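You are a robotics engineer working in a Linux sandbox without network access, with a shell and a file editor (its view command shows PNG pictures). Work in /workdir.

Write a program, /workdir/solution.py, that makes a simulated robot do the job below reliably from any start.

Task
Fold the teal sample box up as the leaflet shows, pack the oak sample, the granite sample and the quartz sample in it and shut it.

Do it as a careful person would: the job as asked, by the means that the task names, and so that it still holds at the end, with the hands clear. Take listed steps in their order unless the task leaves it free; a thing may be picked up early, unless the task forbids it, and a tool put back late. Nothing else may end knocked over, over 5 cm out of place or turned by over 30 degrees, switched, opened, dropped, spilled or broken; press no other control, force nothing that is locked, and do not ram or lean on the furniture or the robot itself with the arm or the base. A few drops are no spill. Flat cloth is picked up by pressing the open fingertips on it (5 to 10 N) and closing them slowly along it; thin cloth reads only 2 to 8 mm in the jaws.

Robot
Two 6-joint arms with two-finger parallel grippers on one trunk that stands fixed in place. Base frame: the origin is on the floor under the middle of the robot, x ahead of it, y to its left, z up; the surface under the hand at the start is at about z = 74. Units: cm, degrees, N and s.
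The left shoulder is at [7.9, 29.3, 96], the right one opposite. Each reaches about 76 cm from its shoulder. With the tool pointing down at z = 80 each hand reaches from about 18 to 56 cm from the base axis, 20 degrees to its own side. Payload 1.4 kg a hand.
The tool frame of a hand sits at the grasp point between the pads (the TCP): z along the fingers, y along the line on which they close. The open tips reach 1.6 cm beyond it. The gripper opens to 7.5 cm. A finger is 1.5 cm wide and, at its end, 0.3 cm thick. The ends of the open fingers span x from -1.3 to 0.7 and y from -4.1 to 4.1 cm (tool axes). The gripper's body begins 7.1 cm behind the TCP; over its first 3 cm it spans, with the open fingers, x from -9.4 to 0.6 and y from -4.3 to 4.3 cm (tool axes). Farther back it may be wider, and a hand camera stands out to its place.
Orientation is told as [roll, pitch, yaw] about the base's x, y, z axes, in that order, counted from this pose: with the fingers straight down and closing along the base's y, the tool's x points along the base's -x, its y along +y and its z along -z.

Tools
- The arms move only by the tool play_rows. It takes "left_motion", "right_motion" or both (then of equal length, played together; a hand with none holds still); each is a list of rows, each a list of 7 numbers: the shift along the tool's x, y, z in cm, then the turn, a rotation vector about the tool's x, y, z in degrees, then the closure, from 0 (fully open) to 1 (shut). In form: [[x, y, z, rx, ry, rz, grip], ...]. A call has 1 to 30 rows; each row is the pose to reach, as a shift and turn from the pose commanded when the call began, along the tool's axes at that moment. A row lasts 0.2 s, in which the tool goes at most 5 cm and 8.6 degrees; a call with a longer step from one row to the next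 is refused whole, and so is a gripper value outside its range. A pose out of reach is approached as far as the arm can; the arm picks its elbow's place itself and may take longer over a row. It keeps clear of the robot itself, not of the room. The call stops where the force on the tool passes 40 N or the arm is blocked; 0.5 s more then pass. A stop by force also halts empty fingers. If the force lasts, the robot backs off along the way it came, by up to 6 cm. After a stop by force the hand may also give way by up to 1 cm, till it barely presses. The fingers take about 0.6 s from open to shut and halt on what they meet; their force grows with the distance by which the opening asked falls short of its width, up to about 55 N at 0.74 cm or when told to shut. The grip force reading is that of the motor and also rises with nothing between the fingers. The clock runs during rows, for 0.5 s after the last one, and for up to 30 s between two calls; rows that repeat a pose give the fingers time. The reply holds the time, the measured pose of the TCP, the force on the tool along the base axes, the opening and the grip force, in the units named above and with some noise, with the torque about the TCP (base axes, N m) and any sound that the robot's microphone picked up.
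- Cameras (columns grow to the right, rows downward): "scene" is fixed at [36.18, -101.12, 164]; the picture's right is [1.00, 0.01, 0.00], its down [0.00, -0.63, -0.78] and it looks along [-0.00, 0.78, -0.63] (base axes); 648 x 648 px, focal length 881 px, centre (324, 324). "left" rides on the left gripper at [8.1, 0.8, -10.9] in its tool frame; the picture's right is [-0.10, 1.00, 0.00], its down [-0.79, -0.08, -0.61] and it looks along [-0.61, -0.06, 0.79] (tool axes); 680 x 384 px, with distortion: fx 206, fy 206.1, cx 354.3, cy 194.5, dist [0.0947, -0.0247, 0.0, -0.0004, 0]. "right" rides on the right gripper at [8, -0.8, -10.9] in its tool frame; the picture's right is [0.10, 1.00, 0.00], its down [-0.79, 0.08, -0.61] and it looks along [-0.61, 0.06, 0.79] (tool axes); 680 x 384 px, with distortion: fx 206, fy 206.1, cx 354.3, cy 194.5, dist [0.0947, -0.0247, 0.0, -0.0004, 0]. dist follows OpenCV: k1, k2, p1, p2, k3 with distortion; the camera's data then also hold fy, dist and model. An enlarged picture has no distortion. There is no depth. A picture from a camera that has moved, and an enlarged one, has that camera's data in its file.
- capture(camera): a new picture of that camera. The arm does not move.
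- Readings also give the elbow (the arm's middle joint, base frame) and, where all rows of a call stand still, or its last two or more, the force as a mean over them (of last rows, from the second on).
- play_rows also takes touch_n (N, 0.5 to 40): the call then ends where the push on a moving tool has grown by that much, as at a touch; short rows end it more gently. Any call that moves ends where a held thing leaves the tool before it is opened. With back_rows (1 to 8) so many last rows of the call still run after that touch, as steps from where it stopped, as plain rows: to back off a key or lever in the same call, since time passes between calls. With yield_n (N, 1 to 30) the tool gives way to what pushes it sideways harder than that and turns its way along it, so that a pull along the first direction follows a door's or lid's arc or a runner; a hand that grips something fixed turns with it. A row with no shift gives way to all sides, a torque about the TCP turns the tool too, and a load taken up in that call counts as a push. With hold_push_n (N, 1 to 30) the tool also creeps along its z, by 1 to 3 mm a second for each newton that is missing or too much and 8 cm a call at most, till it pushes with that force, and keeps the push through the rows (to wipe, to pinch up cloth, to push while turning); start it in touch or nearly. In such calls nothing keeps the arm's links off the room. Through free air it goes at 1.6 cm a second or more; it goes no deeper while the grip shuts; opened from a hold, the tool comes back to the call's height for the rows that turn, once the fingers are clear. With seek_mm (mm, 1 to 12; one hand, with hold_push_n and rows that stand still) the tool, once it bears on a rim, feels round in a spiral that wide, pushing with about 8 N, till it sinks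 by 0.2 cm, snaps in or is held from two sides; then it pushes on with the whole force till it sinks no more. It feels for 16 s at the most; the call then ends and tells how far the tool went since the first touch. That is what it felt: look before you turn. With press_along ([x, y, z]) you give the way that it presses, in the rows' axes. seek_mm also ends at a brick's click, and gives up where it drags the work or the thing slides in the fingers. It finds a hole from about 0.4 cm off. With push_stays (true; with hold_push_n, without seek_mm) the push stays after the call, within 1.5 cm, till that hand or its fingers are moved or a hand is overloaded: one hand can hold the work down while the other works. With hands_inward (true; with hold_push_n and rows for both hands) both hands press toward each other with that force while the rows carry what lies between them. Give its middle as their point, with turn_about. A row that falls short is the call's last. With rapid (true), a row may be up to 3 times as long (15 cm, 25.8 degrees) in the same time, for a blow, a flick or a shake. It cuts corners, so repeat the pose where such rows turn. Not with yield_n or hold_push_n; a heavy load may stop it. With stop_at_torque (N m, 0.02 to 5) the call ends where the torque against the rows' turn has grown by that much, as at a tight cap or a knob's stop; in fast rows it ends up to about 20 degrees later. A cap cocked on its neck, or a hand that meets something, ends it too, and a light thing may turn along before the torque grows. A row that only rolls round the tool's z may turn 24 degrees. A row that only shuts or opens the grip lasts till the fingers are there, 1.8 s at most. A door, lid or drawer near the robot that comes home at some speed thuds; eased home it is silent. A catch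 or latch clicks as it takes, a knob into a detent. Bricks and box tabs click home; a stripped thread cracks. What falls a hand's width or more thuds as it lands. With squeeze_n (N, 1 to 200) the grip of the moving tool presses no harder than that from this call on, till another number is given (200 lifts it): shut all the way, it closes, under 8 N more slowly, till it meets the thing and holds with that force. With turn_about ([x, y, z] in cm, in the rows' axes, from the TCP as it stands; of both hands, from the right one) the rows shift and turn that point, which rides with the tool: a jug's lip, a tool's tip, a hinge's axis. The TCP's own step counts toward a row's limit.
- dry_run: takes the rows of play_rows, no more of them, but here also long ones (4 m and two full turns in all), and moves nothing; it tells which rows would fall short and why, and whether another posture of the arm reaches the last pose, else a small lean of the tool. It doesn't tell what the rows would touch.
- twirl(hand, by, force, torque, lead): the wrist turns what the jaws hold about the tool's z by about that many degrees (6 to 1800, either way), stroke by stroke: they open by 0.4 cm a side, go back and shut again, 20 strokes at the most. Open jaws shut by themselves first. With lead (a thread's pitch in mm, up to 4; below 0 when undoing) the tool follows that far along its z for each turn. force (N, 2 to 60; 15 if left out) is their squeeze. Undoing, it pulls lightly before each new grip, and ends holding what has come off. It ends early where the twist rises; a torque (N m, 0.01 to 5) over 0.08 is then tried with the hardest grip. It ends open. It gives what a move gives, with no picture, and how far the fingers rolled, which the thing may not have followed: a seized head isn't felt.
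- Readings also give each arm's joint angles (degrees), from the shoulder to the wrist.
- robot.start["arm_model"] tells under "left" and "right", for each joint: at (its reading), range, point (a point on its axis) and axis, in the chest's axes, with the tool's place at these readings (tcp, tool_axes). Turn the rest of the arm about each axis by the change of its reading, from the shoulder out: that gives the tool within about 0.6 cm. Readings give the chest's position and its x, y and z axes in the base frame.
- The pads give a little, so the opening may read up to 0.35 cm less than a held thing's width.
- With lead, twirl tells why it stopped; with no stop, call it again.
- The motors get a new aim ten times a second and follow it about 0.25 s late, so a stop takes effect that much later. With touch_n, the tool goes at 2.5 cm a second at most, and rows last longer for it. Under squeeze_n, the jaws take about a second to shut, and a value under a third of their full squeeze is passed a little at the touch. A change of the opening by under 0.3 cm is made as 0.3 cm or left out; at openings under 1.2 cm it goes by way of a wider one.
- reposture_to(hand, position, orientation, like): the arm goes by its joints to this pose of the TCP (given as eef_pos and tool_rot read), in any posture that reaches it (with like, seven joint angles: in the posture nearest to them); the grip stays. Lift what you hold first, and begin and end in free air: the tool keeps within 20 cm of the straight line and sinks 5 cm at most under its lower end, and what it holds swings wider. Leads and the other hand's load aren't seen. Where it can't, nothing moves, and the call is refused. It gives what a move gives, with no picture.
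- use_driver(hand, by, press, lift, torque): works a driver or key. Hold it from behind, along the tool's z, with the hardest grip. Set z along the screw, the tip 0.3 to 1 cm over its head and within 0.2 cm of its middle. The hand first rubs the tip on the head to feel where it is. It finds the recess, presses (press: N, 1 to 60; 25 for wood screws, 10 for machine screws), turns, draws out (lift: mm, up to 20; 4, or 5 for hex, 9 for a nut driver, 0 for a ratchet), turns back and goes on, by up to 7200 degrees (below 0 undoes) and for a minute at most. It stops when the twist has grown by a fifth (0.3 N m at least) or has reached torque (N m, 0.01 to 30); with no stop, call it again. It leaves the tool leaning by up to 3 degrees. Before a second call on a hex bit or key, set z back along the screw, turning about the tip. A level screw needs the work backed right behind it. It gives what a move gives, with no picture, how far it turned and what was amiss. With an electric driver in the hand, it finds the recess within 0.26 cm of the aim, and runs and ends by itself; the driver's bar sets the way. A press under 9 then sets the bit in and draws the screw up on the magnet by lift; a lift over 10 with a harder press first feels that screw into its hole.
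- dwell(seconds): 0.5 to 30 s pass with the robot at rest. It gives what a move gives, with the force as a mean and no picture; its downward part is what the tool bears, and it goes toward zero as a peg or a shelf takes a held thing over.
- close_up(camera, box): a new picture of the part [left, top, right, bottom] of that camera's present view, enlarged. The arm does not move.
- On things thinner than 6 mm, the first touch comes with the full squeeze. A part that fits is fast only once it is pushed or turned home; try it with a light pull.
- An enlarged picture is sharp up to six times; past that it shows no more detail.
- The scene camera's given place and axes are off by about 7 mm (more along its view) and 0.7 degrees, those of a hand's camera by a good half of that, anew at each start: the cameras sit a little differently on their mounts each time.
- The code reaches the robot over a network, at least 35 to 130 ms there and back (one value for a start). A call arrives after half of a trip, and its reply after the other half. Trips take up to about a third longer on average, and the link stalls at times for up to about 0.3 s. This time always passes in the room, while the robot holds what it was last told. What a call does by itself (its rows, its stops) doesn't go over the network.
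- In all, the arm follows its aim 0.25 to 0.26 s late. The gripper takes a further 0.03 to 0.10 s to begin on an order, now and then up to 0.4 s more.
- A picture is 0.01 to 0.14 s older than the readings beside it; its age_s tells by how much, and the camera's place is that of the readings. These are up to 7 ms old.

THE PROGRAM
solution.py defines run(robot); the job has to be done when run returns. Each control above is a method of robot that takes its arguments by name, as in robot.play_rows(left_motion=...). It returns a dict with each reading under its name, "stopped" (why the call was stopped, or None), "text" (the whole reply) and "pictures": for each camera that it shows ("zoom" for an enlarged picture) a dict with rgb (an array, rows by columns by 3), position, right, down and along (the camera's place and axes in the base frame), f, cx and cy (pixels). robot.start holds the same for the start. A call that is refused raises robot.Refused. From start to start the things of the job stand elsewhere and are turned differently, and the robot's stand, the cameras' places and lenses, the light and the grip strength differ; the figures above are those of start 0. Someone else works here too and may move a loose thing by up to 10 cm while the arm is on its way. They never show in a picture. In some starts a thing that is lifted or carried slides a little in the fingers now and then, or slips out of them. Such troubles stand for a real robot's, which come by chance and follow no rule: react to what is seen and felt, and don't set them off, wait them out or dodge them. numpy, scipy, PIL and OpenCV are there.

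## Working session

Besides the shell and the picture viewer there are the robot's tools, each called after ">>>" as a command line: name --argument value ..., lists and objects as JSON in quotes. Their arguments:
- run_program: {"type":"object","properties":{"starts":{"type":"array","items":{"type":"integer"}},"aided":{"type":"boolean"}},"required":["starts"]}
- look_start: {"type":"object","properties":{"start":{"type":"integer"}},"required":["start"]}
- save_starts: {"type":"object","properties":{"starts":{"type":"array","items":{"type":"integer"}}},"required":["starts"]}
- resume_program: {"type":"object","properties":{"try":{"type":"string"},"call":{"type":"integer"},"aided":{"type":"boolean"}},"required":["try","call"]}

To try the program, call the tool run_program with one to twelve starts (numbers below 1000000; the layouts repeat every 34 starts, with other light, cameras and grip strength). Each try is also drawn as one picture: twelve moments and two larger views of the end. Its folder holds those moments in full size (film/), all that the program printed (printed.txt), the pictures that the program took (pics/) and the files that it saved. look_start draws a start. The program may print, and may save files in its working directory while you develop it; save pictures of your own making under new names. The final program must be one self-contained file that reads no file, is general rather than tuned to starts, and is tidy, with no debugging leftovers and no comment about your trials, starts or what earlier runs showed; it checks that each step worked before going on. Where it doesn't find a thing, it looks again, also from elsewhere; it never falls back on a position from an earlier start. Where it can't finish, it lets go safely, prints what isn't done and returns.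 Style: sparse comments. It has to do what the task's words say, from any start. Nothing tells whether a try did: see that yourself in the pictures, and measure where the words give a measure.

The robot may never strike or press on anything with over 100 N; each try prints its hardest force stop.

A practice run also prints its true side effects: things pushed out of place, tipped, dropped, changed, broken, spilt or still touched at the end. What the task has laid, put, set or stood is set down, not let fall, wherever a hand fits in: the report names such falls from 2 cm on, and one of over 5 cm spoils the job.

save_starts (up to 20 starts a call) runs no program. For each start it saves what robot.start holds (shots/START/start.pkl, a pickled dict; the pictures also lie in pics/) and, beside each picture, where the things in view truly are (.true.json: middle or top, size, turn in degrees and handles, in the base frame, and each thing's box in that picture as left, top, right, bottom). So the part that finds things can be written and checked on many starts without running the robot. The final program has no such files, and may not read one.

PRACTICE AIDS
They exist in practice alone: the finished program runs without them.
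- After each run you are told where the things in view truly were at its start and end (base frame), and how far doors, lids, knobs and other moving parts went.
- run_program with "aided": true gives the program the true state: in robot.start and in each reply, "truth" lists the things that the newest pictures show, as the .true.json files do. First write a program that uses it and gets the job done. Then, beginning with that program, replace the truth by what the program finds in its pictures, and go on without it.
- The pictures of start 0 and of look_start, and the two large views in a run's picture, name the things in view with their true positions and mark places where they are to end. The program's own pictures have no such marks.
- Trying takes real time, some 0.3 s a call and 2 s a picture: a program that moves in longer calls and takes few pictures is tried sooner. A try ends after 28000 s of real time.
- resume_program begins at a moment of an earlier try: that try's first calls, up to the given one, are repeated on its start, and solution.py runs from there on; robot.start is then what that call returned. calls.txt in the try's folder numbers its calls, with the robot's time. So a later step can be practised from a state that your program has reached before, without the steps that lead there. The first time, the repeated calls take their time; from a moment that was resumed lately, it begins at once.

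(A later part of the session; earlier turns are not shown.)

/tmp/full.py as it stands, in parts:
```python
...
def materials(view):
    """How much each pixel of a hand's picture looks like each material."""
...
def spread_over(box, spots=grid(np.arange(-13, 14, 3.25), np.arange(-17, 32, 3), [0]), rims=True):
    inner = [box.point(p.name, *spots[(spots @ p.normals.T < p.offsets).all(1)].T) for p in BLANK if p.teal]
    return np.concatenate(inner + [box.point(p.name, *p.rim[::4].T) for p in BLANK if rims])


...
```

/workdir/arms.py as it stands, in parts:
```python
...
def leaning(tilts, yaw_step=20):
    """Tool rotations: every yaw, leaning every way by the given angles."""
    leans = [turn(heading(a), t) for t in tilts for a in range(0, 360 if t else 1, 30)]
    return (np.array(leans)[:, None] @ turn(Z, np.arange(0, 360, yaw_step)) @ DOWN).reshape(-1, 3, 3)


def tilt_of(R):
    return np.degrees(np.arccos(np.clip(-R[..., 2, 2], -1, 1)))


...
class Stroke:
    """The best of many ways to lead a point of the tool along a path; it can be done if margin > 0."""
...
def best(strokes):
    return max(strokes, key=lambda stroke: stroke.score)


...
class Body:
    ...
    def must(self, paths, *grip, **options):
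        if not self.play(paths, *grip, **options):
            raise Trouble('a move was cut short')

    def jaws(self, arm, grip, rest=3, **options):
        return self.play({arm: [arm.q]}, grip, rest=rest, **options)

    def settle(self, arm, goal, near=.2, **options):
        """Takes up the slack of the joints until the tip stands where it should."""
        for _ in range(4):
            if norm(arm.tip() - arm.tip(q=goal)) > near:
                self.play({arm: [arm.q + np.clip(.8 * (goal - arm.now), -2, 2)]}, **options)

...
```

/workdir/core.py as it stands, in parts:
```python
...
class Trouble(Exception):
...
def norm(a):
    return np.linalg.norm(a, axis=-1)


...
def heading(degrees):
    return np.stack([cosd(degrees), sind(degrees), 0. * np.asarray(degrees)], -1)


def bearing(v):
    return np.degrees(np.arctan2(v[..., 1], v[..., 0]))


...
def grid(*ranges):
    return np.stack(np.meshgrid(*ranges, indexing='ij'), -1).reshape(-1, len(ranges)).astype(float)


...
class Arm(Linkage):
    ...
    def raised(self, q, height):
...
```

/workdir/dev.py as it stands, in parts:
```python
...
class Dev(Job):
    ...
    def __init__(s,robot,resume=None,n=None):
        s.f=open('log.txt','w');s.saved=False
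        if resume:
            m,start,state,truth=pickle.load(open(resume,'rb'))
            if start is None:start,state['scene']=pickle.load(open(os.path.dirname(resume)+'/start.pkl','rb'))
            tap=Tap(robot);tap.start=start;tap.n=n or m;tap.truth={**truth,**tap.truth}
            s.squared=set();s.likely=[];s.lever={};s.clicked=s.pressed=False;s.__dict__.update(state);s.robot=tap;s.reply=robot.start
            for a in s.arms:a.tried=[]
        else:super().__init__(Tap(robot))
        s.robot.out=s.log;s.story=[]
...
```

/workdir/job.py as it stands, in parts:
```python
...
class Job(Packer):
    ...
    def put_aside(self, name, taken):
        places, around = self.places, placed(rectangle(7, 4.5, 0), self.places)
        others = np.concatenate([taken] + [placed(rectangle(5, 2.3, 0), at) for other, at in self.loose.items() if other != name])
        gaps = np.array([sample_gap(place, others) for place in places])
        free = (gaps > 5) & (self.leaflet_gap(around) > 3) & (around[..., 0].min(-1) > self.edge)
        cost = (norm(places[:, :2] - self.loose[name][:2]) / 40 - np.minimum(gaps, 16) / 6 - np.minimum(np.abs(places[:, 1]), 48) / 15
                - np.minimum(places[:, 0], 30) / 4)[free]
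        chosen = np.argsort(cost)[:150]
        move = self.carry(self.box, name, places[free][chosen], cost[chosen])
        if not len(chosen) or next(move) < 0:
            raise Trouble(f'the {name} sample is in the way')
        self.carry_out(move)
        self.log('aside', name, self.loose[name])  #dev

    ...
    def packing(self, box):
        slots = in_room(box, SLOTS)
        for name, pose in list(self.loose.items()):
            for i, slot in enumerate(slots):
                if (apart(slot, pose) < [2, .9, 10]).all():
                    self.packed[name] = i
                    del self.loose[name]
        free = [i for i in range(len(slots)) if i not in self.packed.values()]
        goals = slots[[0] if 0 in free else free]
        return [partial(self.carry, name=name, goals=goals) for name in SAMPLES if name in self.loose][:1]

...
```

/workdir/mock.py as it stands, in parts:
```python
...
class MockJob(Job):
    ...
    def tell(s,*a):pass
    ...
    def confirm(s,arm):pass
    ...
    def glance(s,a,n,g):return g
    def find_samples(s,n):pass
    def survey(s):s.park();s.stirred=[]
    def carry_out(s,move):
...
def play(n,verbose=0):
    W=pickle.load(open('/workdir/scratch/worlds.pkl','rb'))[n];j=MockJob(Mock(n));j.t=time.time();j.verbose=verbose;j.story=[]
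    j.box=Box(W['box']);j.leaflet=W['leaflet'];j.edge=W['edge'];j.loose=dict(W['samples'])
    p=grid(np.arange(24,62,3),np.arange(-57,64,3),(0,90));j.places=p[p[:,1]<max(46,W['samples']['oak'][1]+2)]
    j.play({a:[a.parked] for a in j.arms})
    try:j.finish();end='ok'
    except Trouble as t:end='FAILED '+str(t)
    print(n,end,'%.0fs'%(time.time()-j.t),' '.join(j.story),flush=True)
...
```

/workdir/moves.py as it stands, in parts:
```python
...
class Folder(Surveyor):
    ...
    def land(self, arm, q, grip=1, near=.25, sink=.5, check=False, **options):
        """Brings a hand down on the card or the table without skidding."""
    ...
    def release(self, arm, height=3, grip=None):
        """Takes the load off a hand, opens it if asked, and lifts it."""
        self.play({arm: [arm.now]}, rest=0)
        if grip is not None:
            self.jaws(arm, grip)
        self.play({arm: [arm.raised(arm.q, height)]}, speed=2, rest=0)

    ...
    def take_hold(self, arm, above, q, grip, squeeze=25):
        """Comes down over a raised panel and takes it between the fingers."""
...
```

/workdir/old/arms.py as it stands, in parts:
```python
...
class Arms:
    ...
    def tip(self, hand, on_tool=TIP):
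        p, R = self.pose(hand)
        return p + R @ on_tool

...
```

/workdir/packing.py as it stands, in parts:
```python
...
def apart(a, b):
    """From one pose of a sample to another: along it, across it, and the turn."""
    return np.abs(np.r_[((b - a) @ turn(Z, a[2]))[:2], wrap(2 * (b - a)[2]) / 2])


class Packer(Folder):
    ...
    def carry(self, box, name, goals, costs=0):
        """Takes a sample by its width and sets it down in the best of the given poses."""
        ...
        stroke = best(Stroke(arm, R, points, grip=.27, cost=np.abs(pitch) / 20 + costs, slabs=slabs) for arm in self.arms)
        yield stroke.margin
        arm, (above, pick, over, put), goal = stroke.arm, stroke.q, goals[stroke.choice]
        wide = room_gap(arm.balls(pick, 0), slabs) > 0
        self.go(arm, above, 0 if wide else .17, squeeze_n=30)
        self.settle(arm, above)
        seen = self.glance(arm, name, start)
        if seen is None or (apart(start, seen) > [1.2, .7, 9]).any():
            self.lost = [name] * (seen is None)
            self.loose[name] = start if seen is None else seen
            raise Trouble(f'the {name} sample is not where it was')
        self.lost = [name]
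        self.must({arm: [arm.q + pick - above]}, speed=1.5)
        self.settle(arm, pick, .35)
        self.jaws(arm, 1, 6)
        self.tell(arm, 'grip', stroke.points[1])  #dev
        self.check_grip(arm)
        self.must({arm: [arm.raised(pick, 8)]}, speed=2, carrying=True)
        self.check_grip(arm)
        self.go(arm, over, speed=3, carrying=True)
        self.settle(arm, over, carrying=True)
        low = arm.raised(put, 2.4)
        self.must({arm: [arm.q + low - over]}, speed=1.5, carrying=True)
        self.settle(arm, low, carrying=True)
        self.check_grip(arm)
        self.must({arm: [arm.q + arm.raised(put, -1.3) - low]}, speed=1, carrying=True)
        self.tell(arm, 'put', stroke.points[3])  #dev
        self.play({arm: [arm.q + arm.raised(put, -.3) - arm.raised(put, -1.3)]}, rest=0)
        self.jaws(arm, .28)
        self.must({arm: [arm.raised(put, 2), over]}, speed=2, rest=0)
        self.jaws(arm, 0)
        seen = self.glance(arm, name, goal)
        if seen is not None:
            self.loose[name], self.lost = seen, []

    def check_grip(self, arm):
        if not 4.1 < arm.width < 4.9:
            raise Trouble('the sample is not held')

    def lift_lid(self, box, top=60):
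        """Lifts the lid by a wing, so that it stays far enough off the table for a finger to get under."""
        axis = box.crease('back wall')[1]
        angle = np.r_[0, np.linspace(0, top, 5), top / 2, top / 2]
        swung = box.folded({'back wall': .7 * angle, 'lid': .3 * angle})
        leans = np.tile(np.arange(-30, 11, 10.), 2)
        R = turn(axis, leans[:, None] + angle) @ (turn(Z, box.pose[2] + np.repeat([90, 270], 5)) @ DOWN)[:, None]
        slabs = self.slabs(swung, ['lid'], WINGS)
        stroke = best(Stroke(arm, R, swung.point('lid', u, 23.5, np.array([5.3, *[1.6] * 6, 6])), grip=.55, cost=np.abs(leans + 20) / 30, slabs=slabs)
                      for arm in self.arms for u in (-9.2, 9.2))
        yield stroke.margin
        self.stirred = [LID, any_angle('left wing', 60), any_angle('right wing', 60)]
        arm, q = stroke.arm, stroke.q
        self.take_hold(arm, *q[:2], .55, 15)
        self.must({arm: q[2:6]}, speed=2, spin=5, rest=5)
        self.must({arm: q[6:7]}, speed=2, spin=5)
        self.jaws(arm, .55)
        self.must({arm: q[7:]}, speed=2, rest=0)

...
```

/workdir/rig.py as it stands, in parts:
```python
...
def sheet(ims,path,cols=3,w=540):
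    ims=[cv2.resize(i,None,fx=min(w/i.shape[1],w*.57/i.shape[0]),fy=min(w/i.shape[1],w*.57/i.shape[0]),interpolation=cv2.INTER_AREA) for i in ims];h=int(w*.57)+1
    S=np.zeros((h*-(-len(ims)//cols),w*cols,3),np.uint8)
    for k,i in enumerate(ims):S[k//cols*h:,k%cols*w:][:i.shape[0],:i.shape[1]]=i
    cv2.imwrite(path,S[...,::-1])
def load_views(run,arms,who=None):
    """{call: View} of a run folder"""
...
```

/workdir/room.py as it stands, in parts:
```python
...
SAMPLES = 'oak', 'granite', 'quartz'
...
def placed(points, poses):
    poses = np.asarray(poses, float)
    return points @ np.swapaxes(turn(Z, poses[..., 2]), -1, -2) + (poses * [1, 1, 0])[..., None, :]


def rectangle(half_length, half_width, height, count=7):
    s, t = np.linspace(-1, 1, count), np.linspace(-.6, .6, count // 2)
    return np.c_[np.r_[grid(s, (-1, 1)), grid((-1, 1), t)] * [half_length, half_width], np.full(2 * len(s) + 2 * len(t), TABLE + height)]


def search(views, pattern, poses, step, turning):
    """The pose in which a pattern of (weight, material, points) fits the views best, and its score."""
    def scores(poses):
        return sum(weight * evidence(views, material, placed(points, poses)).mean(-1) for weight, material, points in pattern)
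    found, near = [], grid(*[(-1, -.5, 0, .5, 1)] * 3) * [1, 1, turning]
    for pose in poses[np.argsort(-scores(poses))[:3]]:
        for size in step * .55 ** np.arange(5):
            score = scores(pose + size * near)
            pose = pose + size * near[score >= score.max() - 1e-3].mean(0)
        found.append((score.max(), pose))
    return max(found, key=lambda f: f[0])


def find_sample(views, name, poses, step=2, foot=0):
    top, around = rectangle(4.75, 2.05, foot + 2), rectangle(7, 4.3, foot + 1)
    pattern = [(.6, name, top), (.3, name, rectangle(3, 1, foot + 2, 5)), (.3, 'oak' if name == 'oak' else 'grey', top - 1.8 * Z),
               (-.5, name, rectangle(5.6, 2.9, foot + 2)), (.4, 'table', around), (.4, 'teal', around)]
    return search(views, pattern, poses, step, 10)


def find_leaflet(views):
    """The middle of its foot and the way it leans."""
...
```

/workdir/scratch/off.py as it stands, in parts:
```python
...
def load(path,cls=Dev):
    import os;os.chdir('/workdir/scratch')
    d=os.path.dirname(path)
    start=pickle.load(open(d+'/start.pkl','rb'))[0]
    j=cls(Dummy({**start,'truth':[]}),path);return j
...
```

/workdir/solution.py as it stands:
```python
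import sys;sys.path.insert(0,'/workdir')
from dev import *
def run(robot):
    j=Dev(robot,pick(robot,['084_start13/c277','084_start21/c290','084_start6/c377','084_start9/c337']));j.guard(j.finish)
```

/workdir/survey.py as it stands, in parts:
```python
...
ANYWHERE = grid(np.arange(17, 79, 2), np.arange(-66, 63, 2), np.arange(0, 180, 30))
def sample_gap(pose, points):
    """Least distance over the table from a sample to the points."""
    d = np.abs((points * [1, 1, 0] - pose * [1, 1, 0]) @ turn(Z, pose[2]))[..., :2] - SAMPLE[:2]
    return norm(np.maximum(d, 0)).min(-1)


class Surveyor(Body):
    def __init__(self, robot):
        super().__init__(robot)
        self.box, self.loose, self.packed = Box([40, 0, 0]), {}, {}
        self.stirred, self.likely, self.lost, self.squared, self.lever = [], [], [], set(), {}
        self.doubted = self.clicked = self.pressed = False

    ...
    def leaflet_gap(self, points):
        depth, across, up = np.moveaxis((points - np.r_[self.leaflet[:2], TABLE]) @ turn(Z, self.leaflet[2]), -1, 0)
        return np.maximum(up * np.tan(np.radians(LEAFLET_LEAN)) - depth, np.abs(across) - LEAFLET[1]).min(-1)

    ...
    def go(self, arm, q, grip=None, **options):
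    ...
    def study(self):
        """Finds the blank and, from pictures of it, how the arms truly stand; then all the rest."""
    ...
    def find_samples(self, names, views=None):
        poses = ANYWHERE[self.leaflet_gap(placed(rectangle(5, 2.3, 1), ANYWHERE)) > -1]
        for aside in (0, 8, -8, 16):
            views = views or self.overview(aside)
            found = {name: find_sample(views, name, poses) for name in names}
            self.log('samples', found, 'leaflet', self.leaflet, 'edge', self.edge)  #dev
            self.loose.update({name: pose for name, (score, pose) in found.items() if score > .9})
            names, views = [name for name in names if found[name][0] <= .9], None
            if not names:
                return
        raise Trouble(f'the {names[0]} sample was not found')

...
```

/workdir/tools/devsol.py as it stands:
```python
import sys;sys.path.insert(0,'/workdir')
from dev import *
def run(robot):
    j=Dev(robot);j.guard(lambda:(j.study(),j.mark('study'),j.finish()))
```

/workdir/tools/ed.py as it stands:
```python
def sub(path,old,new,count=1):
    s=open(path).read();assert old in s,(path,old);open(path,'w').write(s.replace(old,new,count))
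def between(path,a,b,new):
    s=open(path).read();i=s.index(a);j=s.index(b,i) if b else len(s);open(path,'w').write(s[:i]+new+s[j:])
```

View /workdir/scratch/g.png

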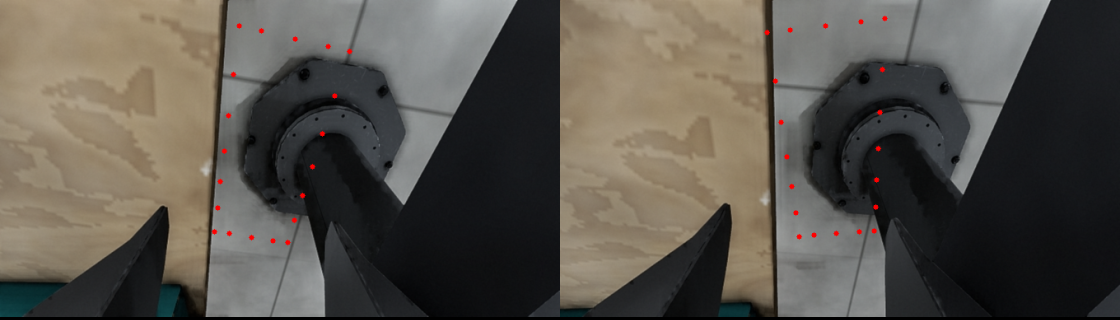

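```bash
cd /workdir; grep -h "samples {" runs/084_start*/log.txt runs/08[56]*/log.txt| sed -E 's/([0-9]\.[0-9]{2})[0-9]+/\1/g; s/ +/ /g' | cut -c1-250; python - <<'E'
from dev import *
m,_,state,truth=pickle.load(open('runs/084_start21/study.pkl','rb'))
V=load_views('runs/084_start21',state['arms'])
ns=[s[0] for s in V.shots if s[1]=='right'][:6]
ims=[]
for n in ns[:4]:
    v=V[n];im=v.rgb.copy();M=materials(v)
    ims+= [im,np.uint8(255*np.stack([M['granite'],M['quartz'],M['table'].clip(0,1)*.5],-1)*M['clear'][...,None])]
sheet(ims,'scratch/g.png',4,330)
E
tail -12 /tmp/m17.txt | cut -c1-220
```

```text
51 samples {'oak': ((1.25), ([41.2, 43.5, 86.9])), 'granite': ((1.25), ([ 17.6, -21.5, 92. ])), 'quartz': ((1.58), ([ 44.2, -38.9, 44. ]))} leaflet [ 64.4 -12.7 1.6] edge 20.2
51 samples {'oak': ((1.38), ([37.5, 40.6, 54.3])), 'granite': ((1.25), ([ 23.2, -19.7, 93. ])), 'quartz': ((1.58), ([ 53.8, -38.5, 32.9]))} leaflet [ 69.1 2.3 -16.7] edge 25.8
51 samples {'oak': ((1.42), ([ 52. , 34.5, 129.1])), 'granite': ((1.41), ([ 54.8, -31.5, 11.2])), 'quartz': ((1.58), ([ 43.2, -48.1, 25. ]))} leaflet [71.2 0.8 -5.9] edge 23.8
52 samples {'oak': ((1.27), ([ 57.5, 39. , 134.1])), 'granite': ((1.41), ([ 31.9, -28.3, 97. ])), 'quartz': ((1.54), ([ 55.8, -25.7, -9.3]))} leaflet [68.1 -4.9 -2.4] edge 19.2
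618 samples {'oak': ((1.32), ([41.2, 43.5, 87. ])), 'granite': ((1.47), ([ 32.7, -35.3, 109.1])), 'quartz': ((1.58), ([ 44.4, -38.7, 44.1]))} leaflet [ 64.4 -12.7 1.6] edge 20.2
757 samples {'oak': ((1.33), ([33.1, 50.7, -4. ])), 'granite': ((1.44), ([ 35.3, -33.8, 43.5])), 'quartz': ((1.58), ([ 53.9, -38.5, 32.3]))} leaflet [ 69.1 2.3 -16.7] edge 25.8
     0 raising the sides [('crease', 'left side'), ('crease', 'right side')] [ 1.6 -1. ]
     4 raising the sides [('sweep', 'left side'), ('crease', 'right side')] [ 1. -1.]
     4 raising the sides [('crease', 'right side')] [-1]
     4 station 1.38 [ 36.   12.  165.5] 7
     5 bring [ 36.   12.  165.5] left side ['oak']
     5 aside oak [48. 45.  0.]
     5 bring [ 36.   12.  165.5] left side []
     5 raising the sides [('crease', 'right side')] [1.5]
     9 raising the sides [('sweep', 'right side')] [0.1]
```

View /workdir/scratch/g.png

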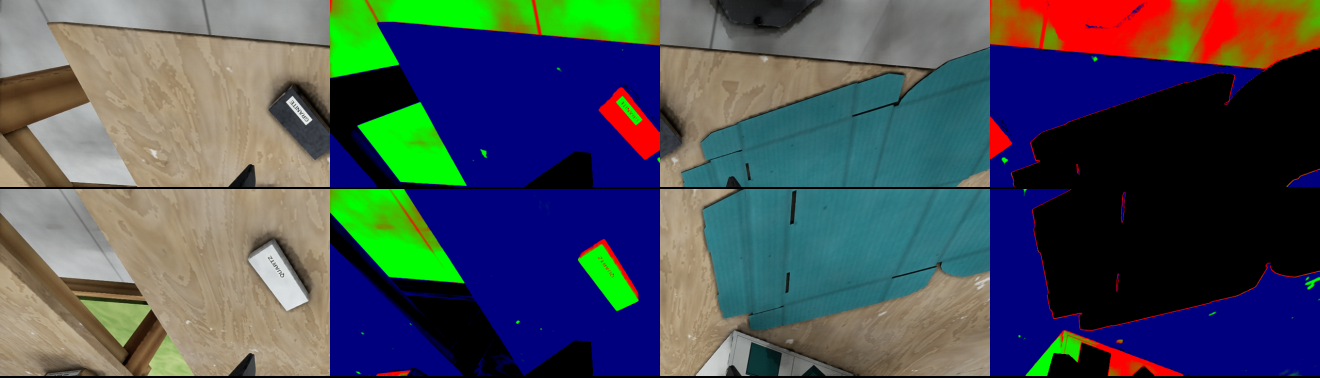

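```bash
cd /workdir; ls runs | awk -F_ '{print $1}' | uniq -c | awk '$1>1' | tr '\n' ' '; ls -la scratch/*.pkl | awk '{print $5,$9}' | tr '\n' ' '; grep -l "worlds" scratch/*.py tools/*.py; cat /tmp/m17.txt | tail -5 | cut -c1-200
```

```text
      2 058       6 062       2 063       2 064       4 084 1264933 scratch/a0.pkl 1264926 scratch/a1.pkl 1265068 scratch/a2.pkl 1265068 scratch/a3.pkl 1265099 scratch/a3b.pkl 1265122 scratch/a4.pkl 1265069 scratch/b2.pkl 1265068 scratch/b3.pkl 1265068 scratch/b3b.pkl 1265122 scratch/b4.pkl 1265204 scratch/b5.pkl 1265204 scratch/b6.pkl 1265099 scratch/c3b.pkl 1265122 scratch/c4.pkl 1265196 scratch/c5.pkl 502 scratch/cal2.pkl 10252152 scratch/d056.pkl 11046756 scratch/d057.pkl 83645066 scratch/d058_38.pkl 83645972 scratch/d058_42.pkl 1265223 scratch/d4.pkl 1265223 scratch/d5.pkl 1264395 scratch/e0.pkl 1264498 scratch/e1.pkl 1265069 scratch/e2.pkl 1265068 scratch/e3.pkl 1265102 scratch/e3b.pkl 1265141 scratch/e4.pkl 1265087 scratch/e5.pkl 1264974 scratch/f0.pkl 1264497 scratch/f1.pkl 1264531 scratch/f2.pkl 1264429 scratch/f3.pkl 1264429 scratch/f4.pkl 1264436 scratch/f5.pkl 1264973 scratch/g1.pkl 1264973 scratch/g2.pkl 1265198 scratch/g3.pkl 1265158 scratch/g4.pkl 1265158 scratch/g5.pkl 1264202 scratch/g7.pkl 1265232 scratch/h0.pkl 1265201 scratch/h1.pkl 1265232 scratch/h2.pkl 457 scratch/mount.pkl 201014 scratch/probes.pkl 77082 scratch/r058.pkl 39618855 scratch/v_-156.pkl 39618855 scratch/v_10.pkl 39618862 scratch/v_1020.pkl 10853 scratch/worlds.pkl scratch/feas_ear.py
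scratch/feas_roll.py
tools/worlds.py
     5 bring [ 36.   12.  165.5] left side ['oak']
     5 aside oak [48. 45.  0.]
     5 bring [ 36.   12.  165.5] left side []
     5 raising the sides [('crease', 'right side')] [1.5]
     9 raising the sides [('sweep', 'right side')] [0.1]
```

```bash
cd /workdir; cat > /tmp/e4.py <<'E'
import sys;sys.path.insert(0,'/workdir/tools')
from ed import *
between('room.py',"    found, near = [], grid(","        for size in step","""    found, near = [], grid(*[(-1, -.5, 0, .5, 1)] * 3) * [1, 1, turning]
    poses = poses[np.argsort(-scores(poses))]
    while len(poses) and len(found) < 6:
        pose, poses = poses[0], poses[1:][norm(poses[1:, :2] - poses[0, :2]) > 5 * (len(found) > 1) - 1]
""")
sub('survey.py',"poses = ANYWHERE[self.leaflet_gap(placed(rectangle(5, 2.3, 1), ANYWHERE)) > -1]",
"poses = ANYWHERE[(self.leaflet_gap(placed(rectangle(5, 2.3, 1), ANYWHERE)) > -1) & (ANYWHERE[:, 0] > self.edge + 2)]")
E
python /tmp/e4.py; cat > scratch/t30.py <<'E'
import sys;sys.path.insert(0,'/workdir')
from dev import *
import glob
for run in sys.argv[1:]:
    m,_,state,truth=pickle.load(open(f'runs/{run}/study.pkl','rb'))
    V=load_views(f'runs/{run}',state['arms']);chart=[V[s[0]] for s in V.shots[:12]]
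    j=Job.__new__(Dev);j.__dict__.update(state);j.log=lambda *a:None
    t=time.time();poses=ANYWHERE[(j.leaflet_gap(placed(rectangle(5,2.3,1),ANYWHERE))>-1)&(ANYWHERE[:,0]>j.edge+2)]
    print(run,*['%s %.2f %s %s'%(n,*find_sample(chart,n,poses),truth[n+' sample']['centre'][:2]) for n in SAMPLES],find_leaflet(chart),'%.1fs'%(time.time()-t))
E
python scratch/t30.py 084_start13 084_start21 084_start6 084_start9; cat /tmp/m17.txt | tail -5 | cut -c1-200
```

```text
084_start13 oak 1.28 [41.2 43.5 86.6] [40.9, 43.6] granite 1.45 [ 32.8 -35.5 109.1] [32.7, -35.4] quartz 1.58 [ 44.3 -38.8  43.7] [44.0, -39.0] (np.float64(1.4296087129227295), array([ 64.4, -12.7,   1.7])) 9.9s
084_start21 oak 1.42 [37.5 40.6 53.9] [37.3, 40.2] granite 1.43 [ 35.4 -33.6  43.3] [34.6, -34.2] quartz 1.59 [ 53.8 -38.5  32.9] [52.7, -39.2] (np.float64(1.4004242346445706), array([ 68.9,   2.3, -17. ])) 9.4s
084_start6 oak 1.40 [ 52.   34.5 129.5] [53.1, 34.3] granite 1.42 [ 54.9 -31.5  11.4] [56.0, -32.0] quartz 1.59 [ 43.2 -48.1  24.6] [44.4, -48.7] (np.float64(1.39767771655854), array([71.3,  1. , -6.1])) 10.1s
084_start9 oak 1.28 [ 57.5  38.9 133.8] [58.1, 39.3] granite 1.42 [ 31.9 -28.4  98.2] [32.7, -28.3] quartz 1.54 [ 55.6 -25.7 170.8] [56.2, -25.7] (np.float64(1.4217079600200504), array([68.3, -4.9, -2.9])) 9.7s
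    80 station 0.72 [ 39.  18. 158.] 61
    80 bring [ 39.  18. 158.] left side []
    81 raising the sides [('sweep', 'right side')] [1.5]
    82 turning the front ears in [('tuck_ear', 'left front ear'), ('tuck_ear', 'right front ear')] [ 1.  -0.4]
    82 turning the front ears in [('tuck_ear', 'right front ear')] [-0.4]
```

```bash
cd /workdir; cat > /tmp/e5.py <<'E'
import sys;sys.path.insert(0,'/workdir/tools')
from ed import *
between('packing.py',"        self.lost = [name]\n        self.must({arm: [arm.q + pick","    def lift_lid(","""        self.lost = [name]
        self.laid.discard(name)
        self.must({arm: [arm.q + pick - above]}, speed=1.5)
        self.settle(arm, pick, .35)
        self.jaws(arm, 1, 6)
        self.tell(arm, 'grip', stroke.points[1])  #dev
        try:
            self.check_grip(arm)
            self.must({arm: [arm.raised(pick, 8)]}, speed=2, carrying=True)
            self.set_down(arm, over, put, True)
        except Trouble:
            if arm.width > 1 and arm.tip()[2] > TABLE + 2:
                self.set_down(arm, arm.raised(pick, 8), pick)
            raise
        self.laid.add(name)
        self.jaws(arm, 0)
        seen = self.glance(arm, name, goal)
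        if seen is not None:
            self.loose[name], self.lost = seen, []

    def check_grip(self, arm):
        if not 4.1 < arm.width < 4.9:
            raise Trouble('the sample is not held')

    def set_down(self, arm, over, put, check=False):
        low = arm.raised(put, 2.4)
        self.go(arm, over, speed=3, carrying=True)
        self.settle(arm, over, carrying=True)
        if check:
            self.check_grip(arm)
            self.confirm(arm)
        self.must({arm: [arm.q + low - over]}, speed=1.5, carrying=True)
        self.settle(arm, low, carrying=True)
        self.must({arm: [arm.q + arm.raised(put, -1.3) - low]}, speed=1, carrying=True)
        self.tell(arm, 'put', arm.tip(q=put))  #dev
        if check and arm.tip()[2] > arm.tip(q=put)[2] + 1.5:
            raise Trouble('the sample does not go down')
        self.play({arm: [arm.q + arm.raised(put, -.3) - arm.raised(put, -1.3)]}, rest=0)
        self.jaws(arm, .28)
        self.must({arm: [arm.raised(put, 2), over]}, speed=2, rest=0)

    def others(self, name):
        \"\"\"Points on the outlines of the other loose samples.\"\"\"
        return [placed(rectangle(5, 2.3, 0), at) for other, at in self.loose.items() if other != name]

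    def drag(self, box, name):
        \"\"\"Draws a sample toward the middle of an arm's reach, with a fingertip on its top.\"\"\"
        start, taken = self.loose[name], np.concatenate([spread_over(box)] + self.others(name))
        R, strokes, slabs = leaning([0, 20, 35, 50], 30), [], self.slabs(box, spared=[name])
        for aside in (0, -30, 30, -60, 60):
            way = heading(bearing([38, 36 * np.sign(start[1]), 0] - start) + aside)
            path = start + np.outer([0, 4, 8, 12], way)
            if path[-1, 0] > self.edge + 6 and min(sample_gap(pose, taken) for pose in path[1:]) > 1:
                strokes += [Stroke(arm, R, path * [1, 1, 0] + (TABLE + 2) * Z, np.outer([0, 4, 4, 4], way) - 10 * Z,
                                   cost=tilt_of(R) / 50 + abs(aside) / 60, slabs=slabs) for arm in self.arms]
        yield best(strokes).margin if strokes else -1
        stroke, self.lost = best(strokes), [name]
        self.loose[name] = np.r_[stroke.points[-1, :2], start[2]]  #dev
        self.land(stroke.arm, stroke.q[0], near=.4)
        self.must({stroke.arm: stroke.command}, speed=1)
        self.release(stroke.arm)

    def fetch(self, box, name, goals, costs=0):
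        if next(self.carry(box, name, self.loose[name][None])) > .3:
            return self.carry(box, name, goals, costs)
        return self.drag(box, name)

""")
sub('job.py',"np.concatenate([taken] + [placed(rectangle(5, 2.3, 0), at) for other, at in self.loose.items() if other != name])","np.concatenate([taken] + self.others(name))")
sub('job.py',"""        move = self.carry(self.box, name, places[free][chosen], cost[chosen])
        if not len(chosen) or next(move) < 0:""","""        if not len(chosen) or next(move := self.fetch(self.box, name, places[free][chosen], cost[chosen])) < 0:""")
sub('job.py',"partial(self.carry, name=name, goals=goals)","partial(self.fetch, name=name, goals=goals)")
sub('job.py',"if (apart(slot, pose) < [2, .9, 10]).all():","if name in self.laid and (apart(slot, pose) < [2, .9, 10]).all():")
sub('survey.py',"self.stirred, self.likely, self.lost, self.squared, self.lever = [], [], [], set(), {}","self.stirred, self.likely, self.lost, self.squared, self.laid, self.lever = [], [], [], set(), set(), {}")
sub('dev.py',"s.squared=set();","s.squared=set();s.laid=set();")
sub('mock.py',"def find_samples(s,n):pass","def find_samples(s,n):pass\n    def take_hold(s,arm,above,q,grip,squeeze=0):s.go(arm,above,grip);s.must({arm:[q]},1)")
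E
python /tmp/e5.py; export OMP_NUM_THREADS=1; for n in 10 18 20 30; do timeout 200 python mock.py $n | cut -c1-400; done; cat /tmp/m17.txt | tail -12 | cut -c1-200
```

```text
10 ok 32s cr-iw (39,0,158) cr-ls sw-ls (40,0,150) cr-rs sw-rs carry-granite (38,-3,188) tu-lfe (41,0,180) tu-rfe ro- tu-rbe (36,0,178) tu-lbe cr-lw sw-lw (35,8,206) cr-rw sw-rw cr-f sw-f dr-o carry-oak carry-granite dr-q carry-quartz li- sh-
18 ok 52s carry-granite cr-iw (39,0,22) cr-rs sw-rs (40,0,37) cr-ls sw-ls (40,0,8) tu-rfe (41,0,-8) tu-lfe ro- tu-lbe (36,0,2) tu-rbe cr-rw sw-rw (34,-8,-26) cr-lw sw-lw cr-f sw-f dr-o carry-oak carry-granite dr-q carry-quartz li- sh-
20 ok 64s cr-ls sw-ls cr-rs sw-rs tu-lfe carry-oak (40,0,8) tu-rfe cr-iw ro- tu-lbe (36,-3,-12) tu-rbe cr-rw sw-rw (35,-11,-33) cr-lw sw-lw cr-f sw-f carry-oak carry-granite dr-q carry-quartz li- sh-
30 ok 39s cr-ls sw-ls cr-rs carry-granite (39,0,22) sw-rs tu-rfe (41,0,0) tu-lfe cr-iw ro- tu-lbe (36,0,2) tu-rbe cr-rw sw-rw (35,-8,-26) cr-lw sw-lw cr-f sw-f carry-oak carry-granite dr-q carry-quartz li- sh-
   187 raising the wings [('sweep', 'right wing')] [0.1]
   377 station 0.07 [ 33.5   8.  183. ] 61
   377 bring [ 33.5   8.  183. ] right side []
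   378 raising the wings [('sweep', 'right wing')] [0.1]
   381 raising the flap [('crease', 'flap')] [1.7]
   381 raising the flap [('sweep', 'flap')] [2.]
   381 packing the samples [('carry', 'oak')] [2.2]
   381 packing the samples [('carry', 'granite')] [0.7]
   381 packing the samples [('carry', 'quartz')] [0.7]
   381 shutting the lid [('lift_lid', None)] [1.2]
   382 shutting the lid [('shut', None)] [1.6]
17 ok 383s cr-ls sw-ls carry-oak (36,12,166) cr-rs (39,18,158) sw-rs tu-lfe (35,0,165) tu-rfe cr-iw ro- tu-lbe (36,0,162) tu-rbe cr-lw sw-lw (34,8,183) cr-rw (34,8,183) sw-rw cr-f sw-f carry-oak carry
```

```bash
cd /workdir
cp tools/devsol.py solution.py
```

```text
(no output)
```

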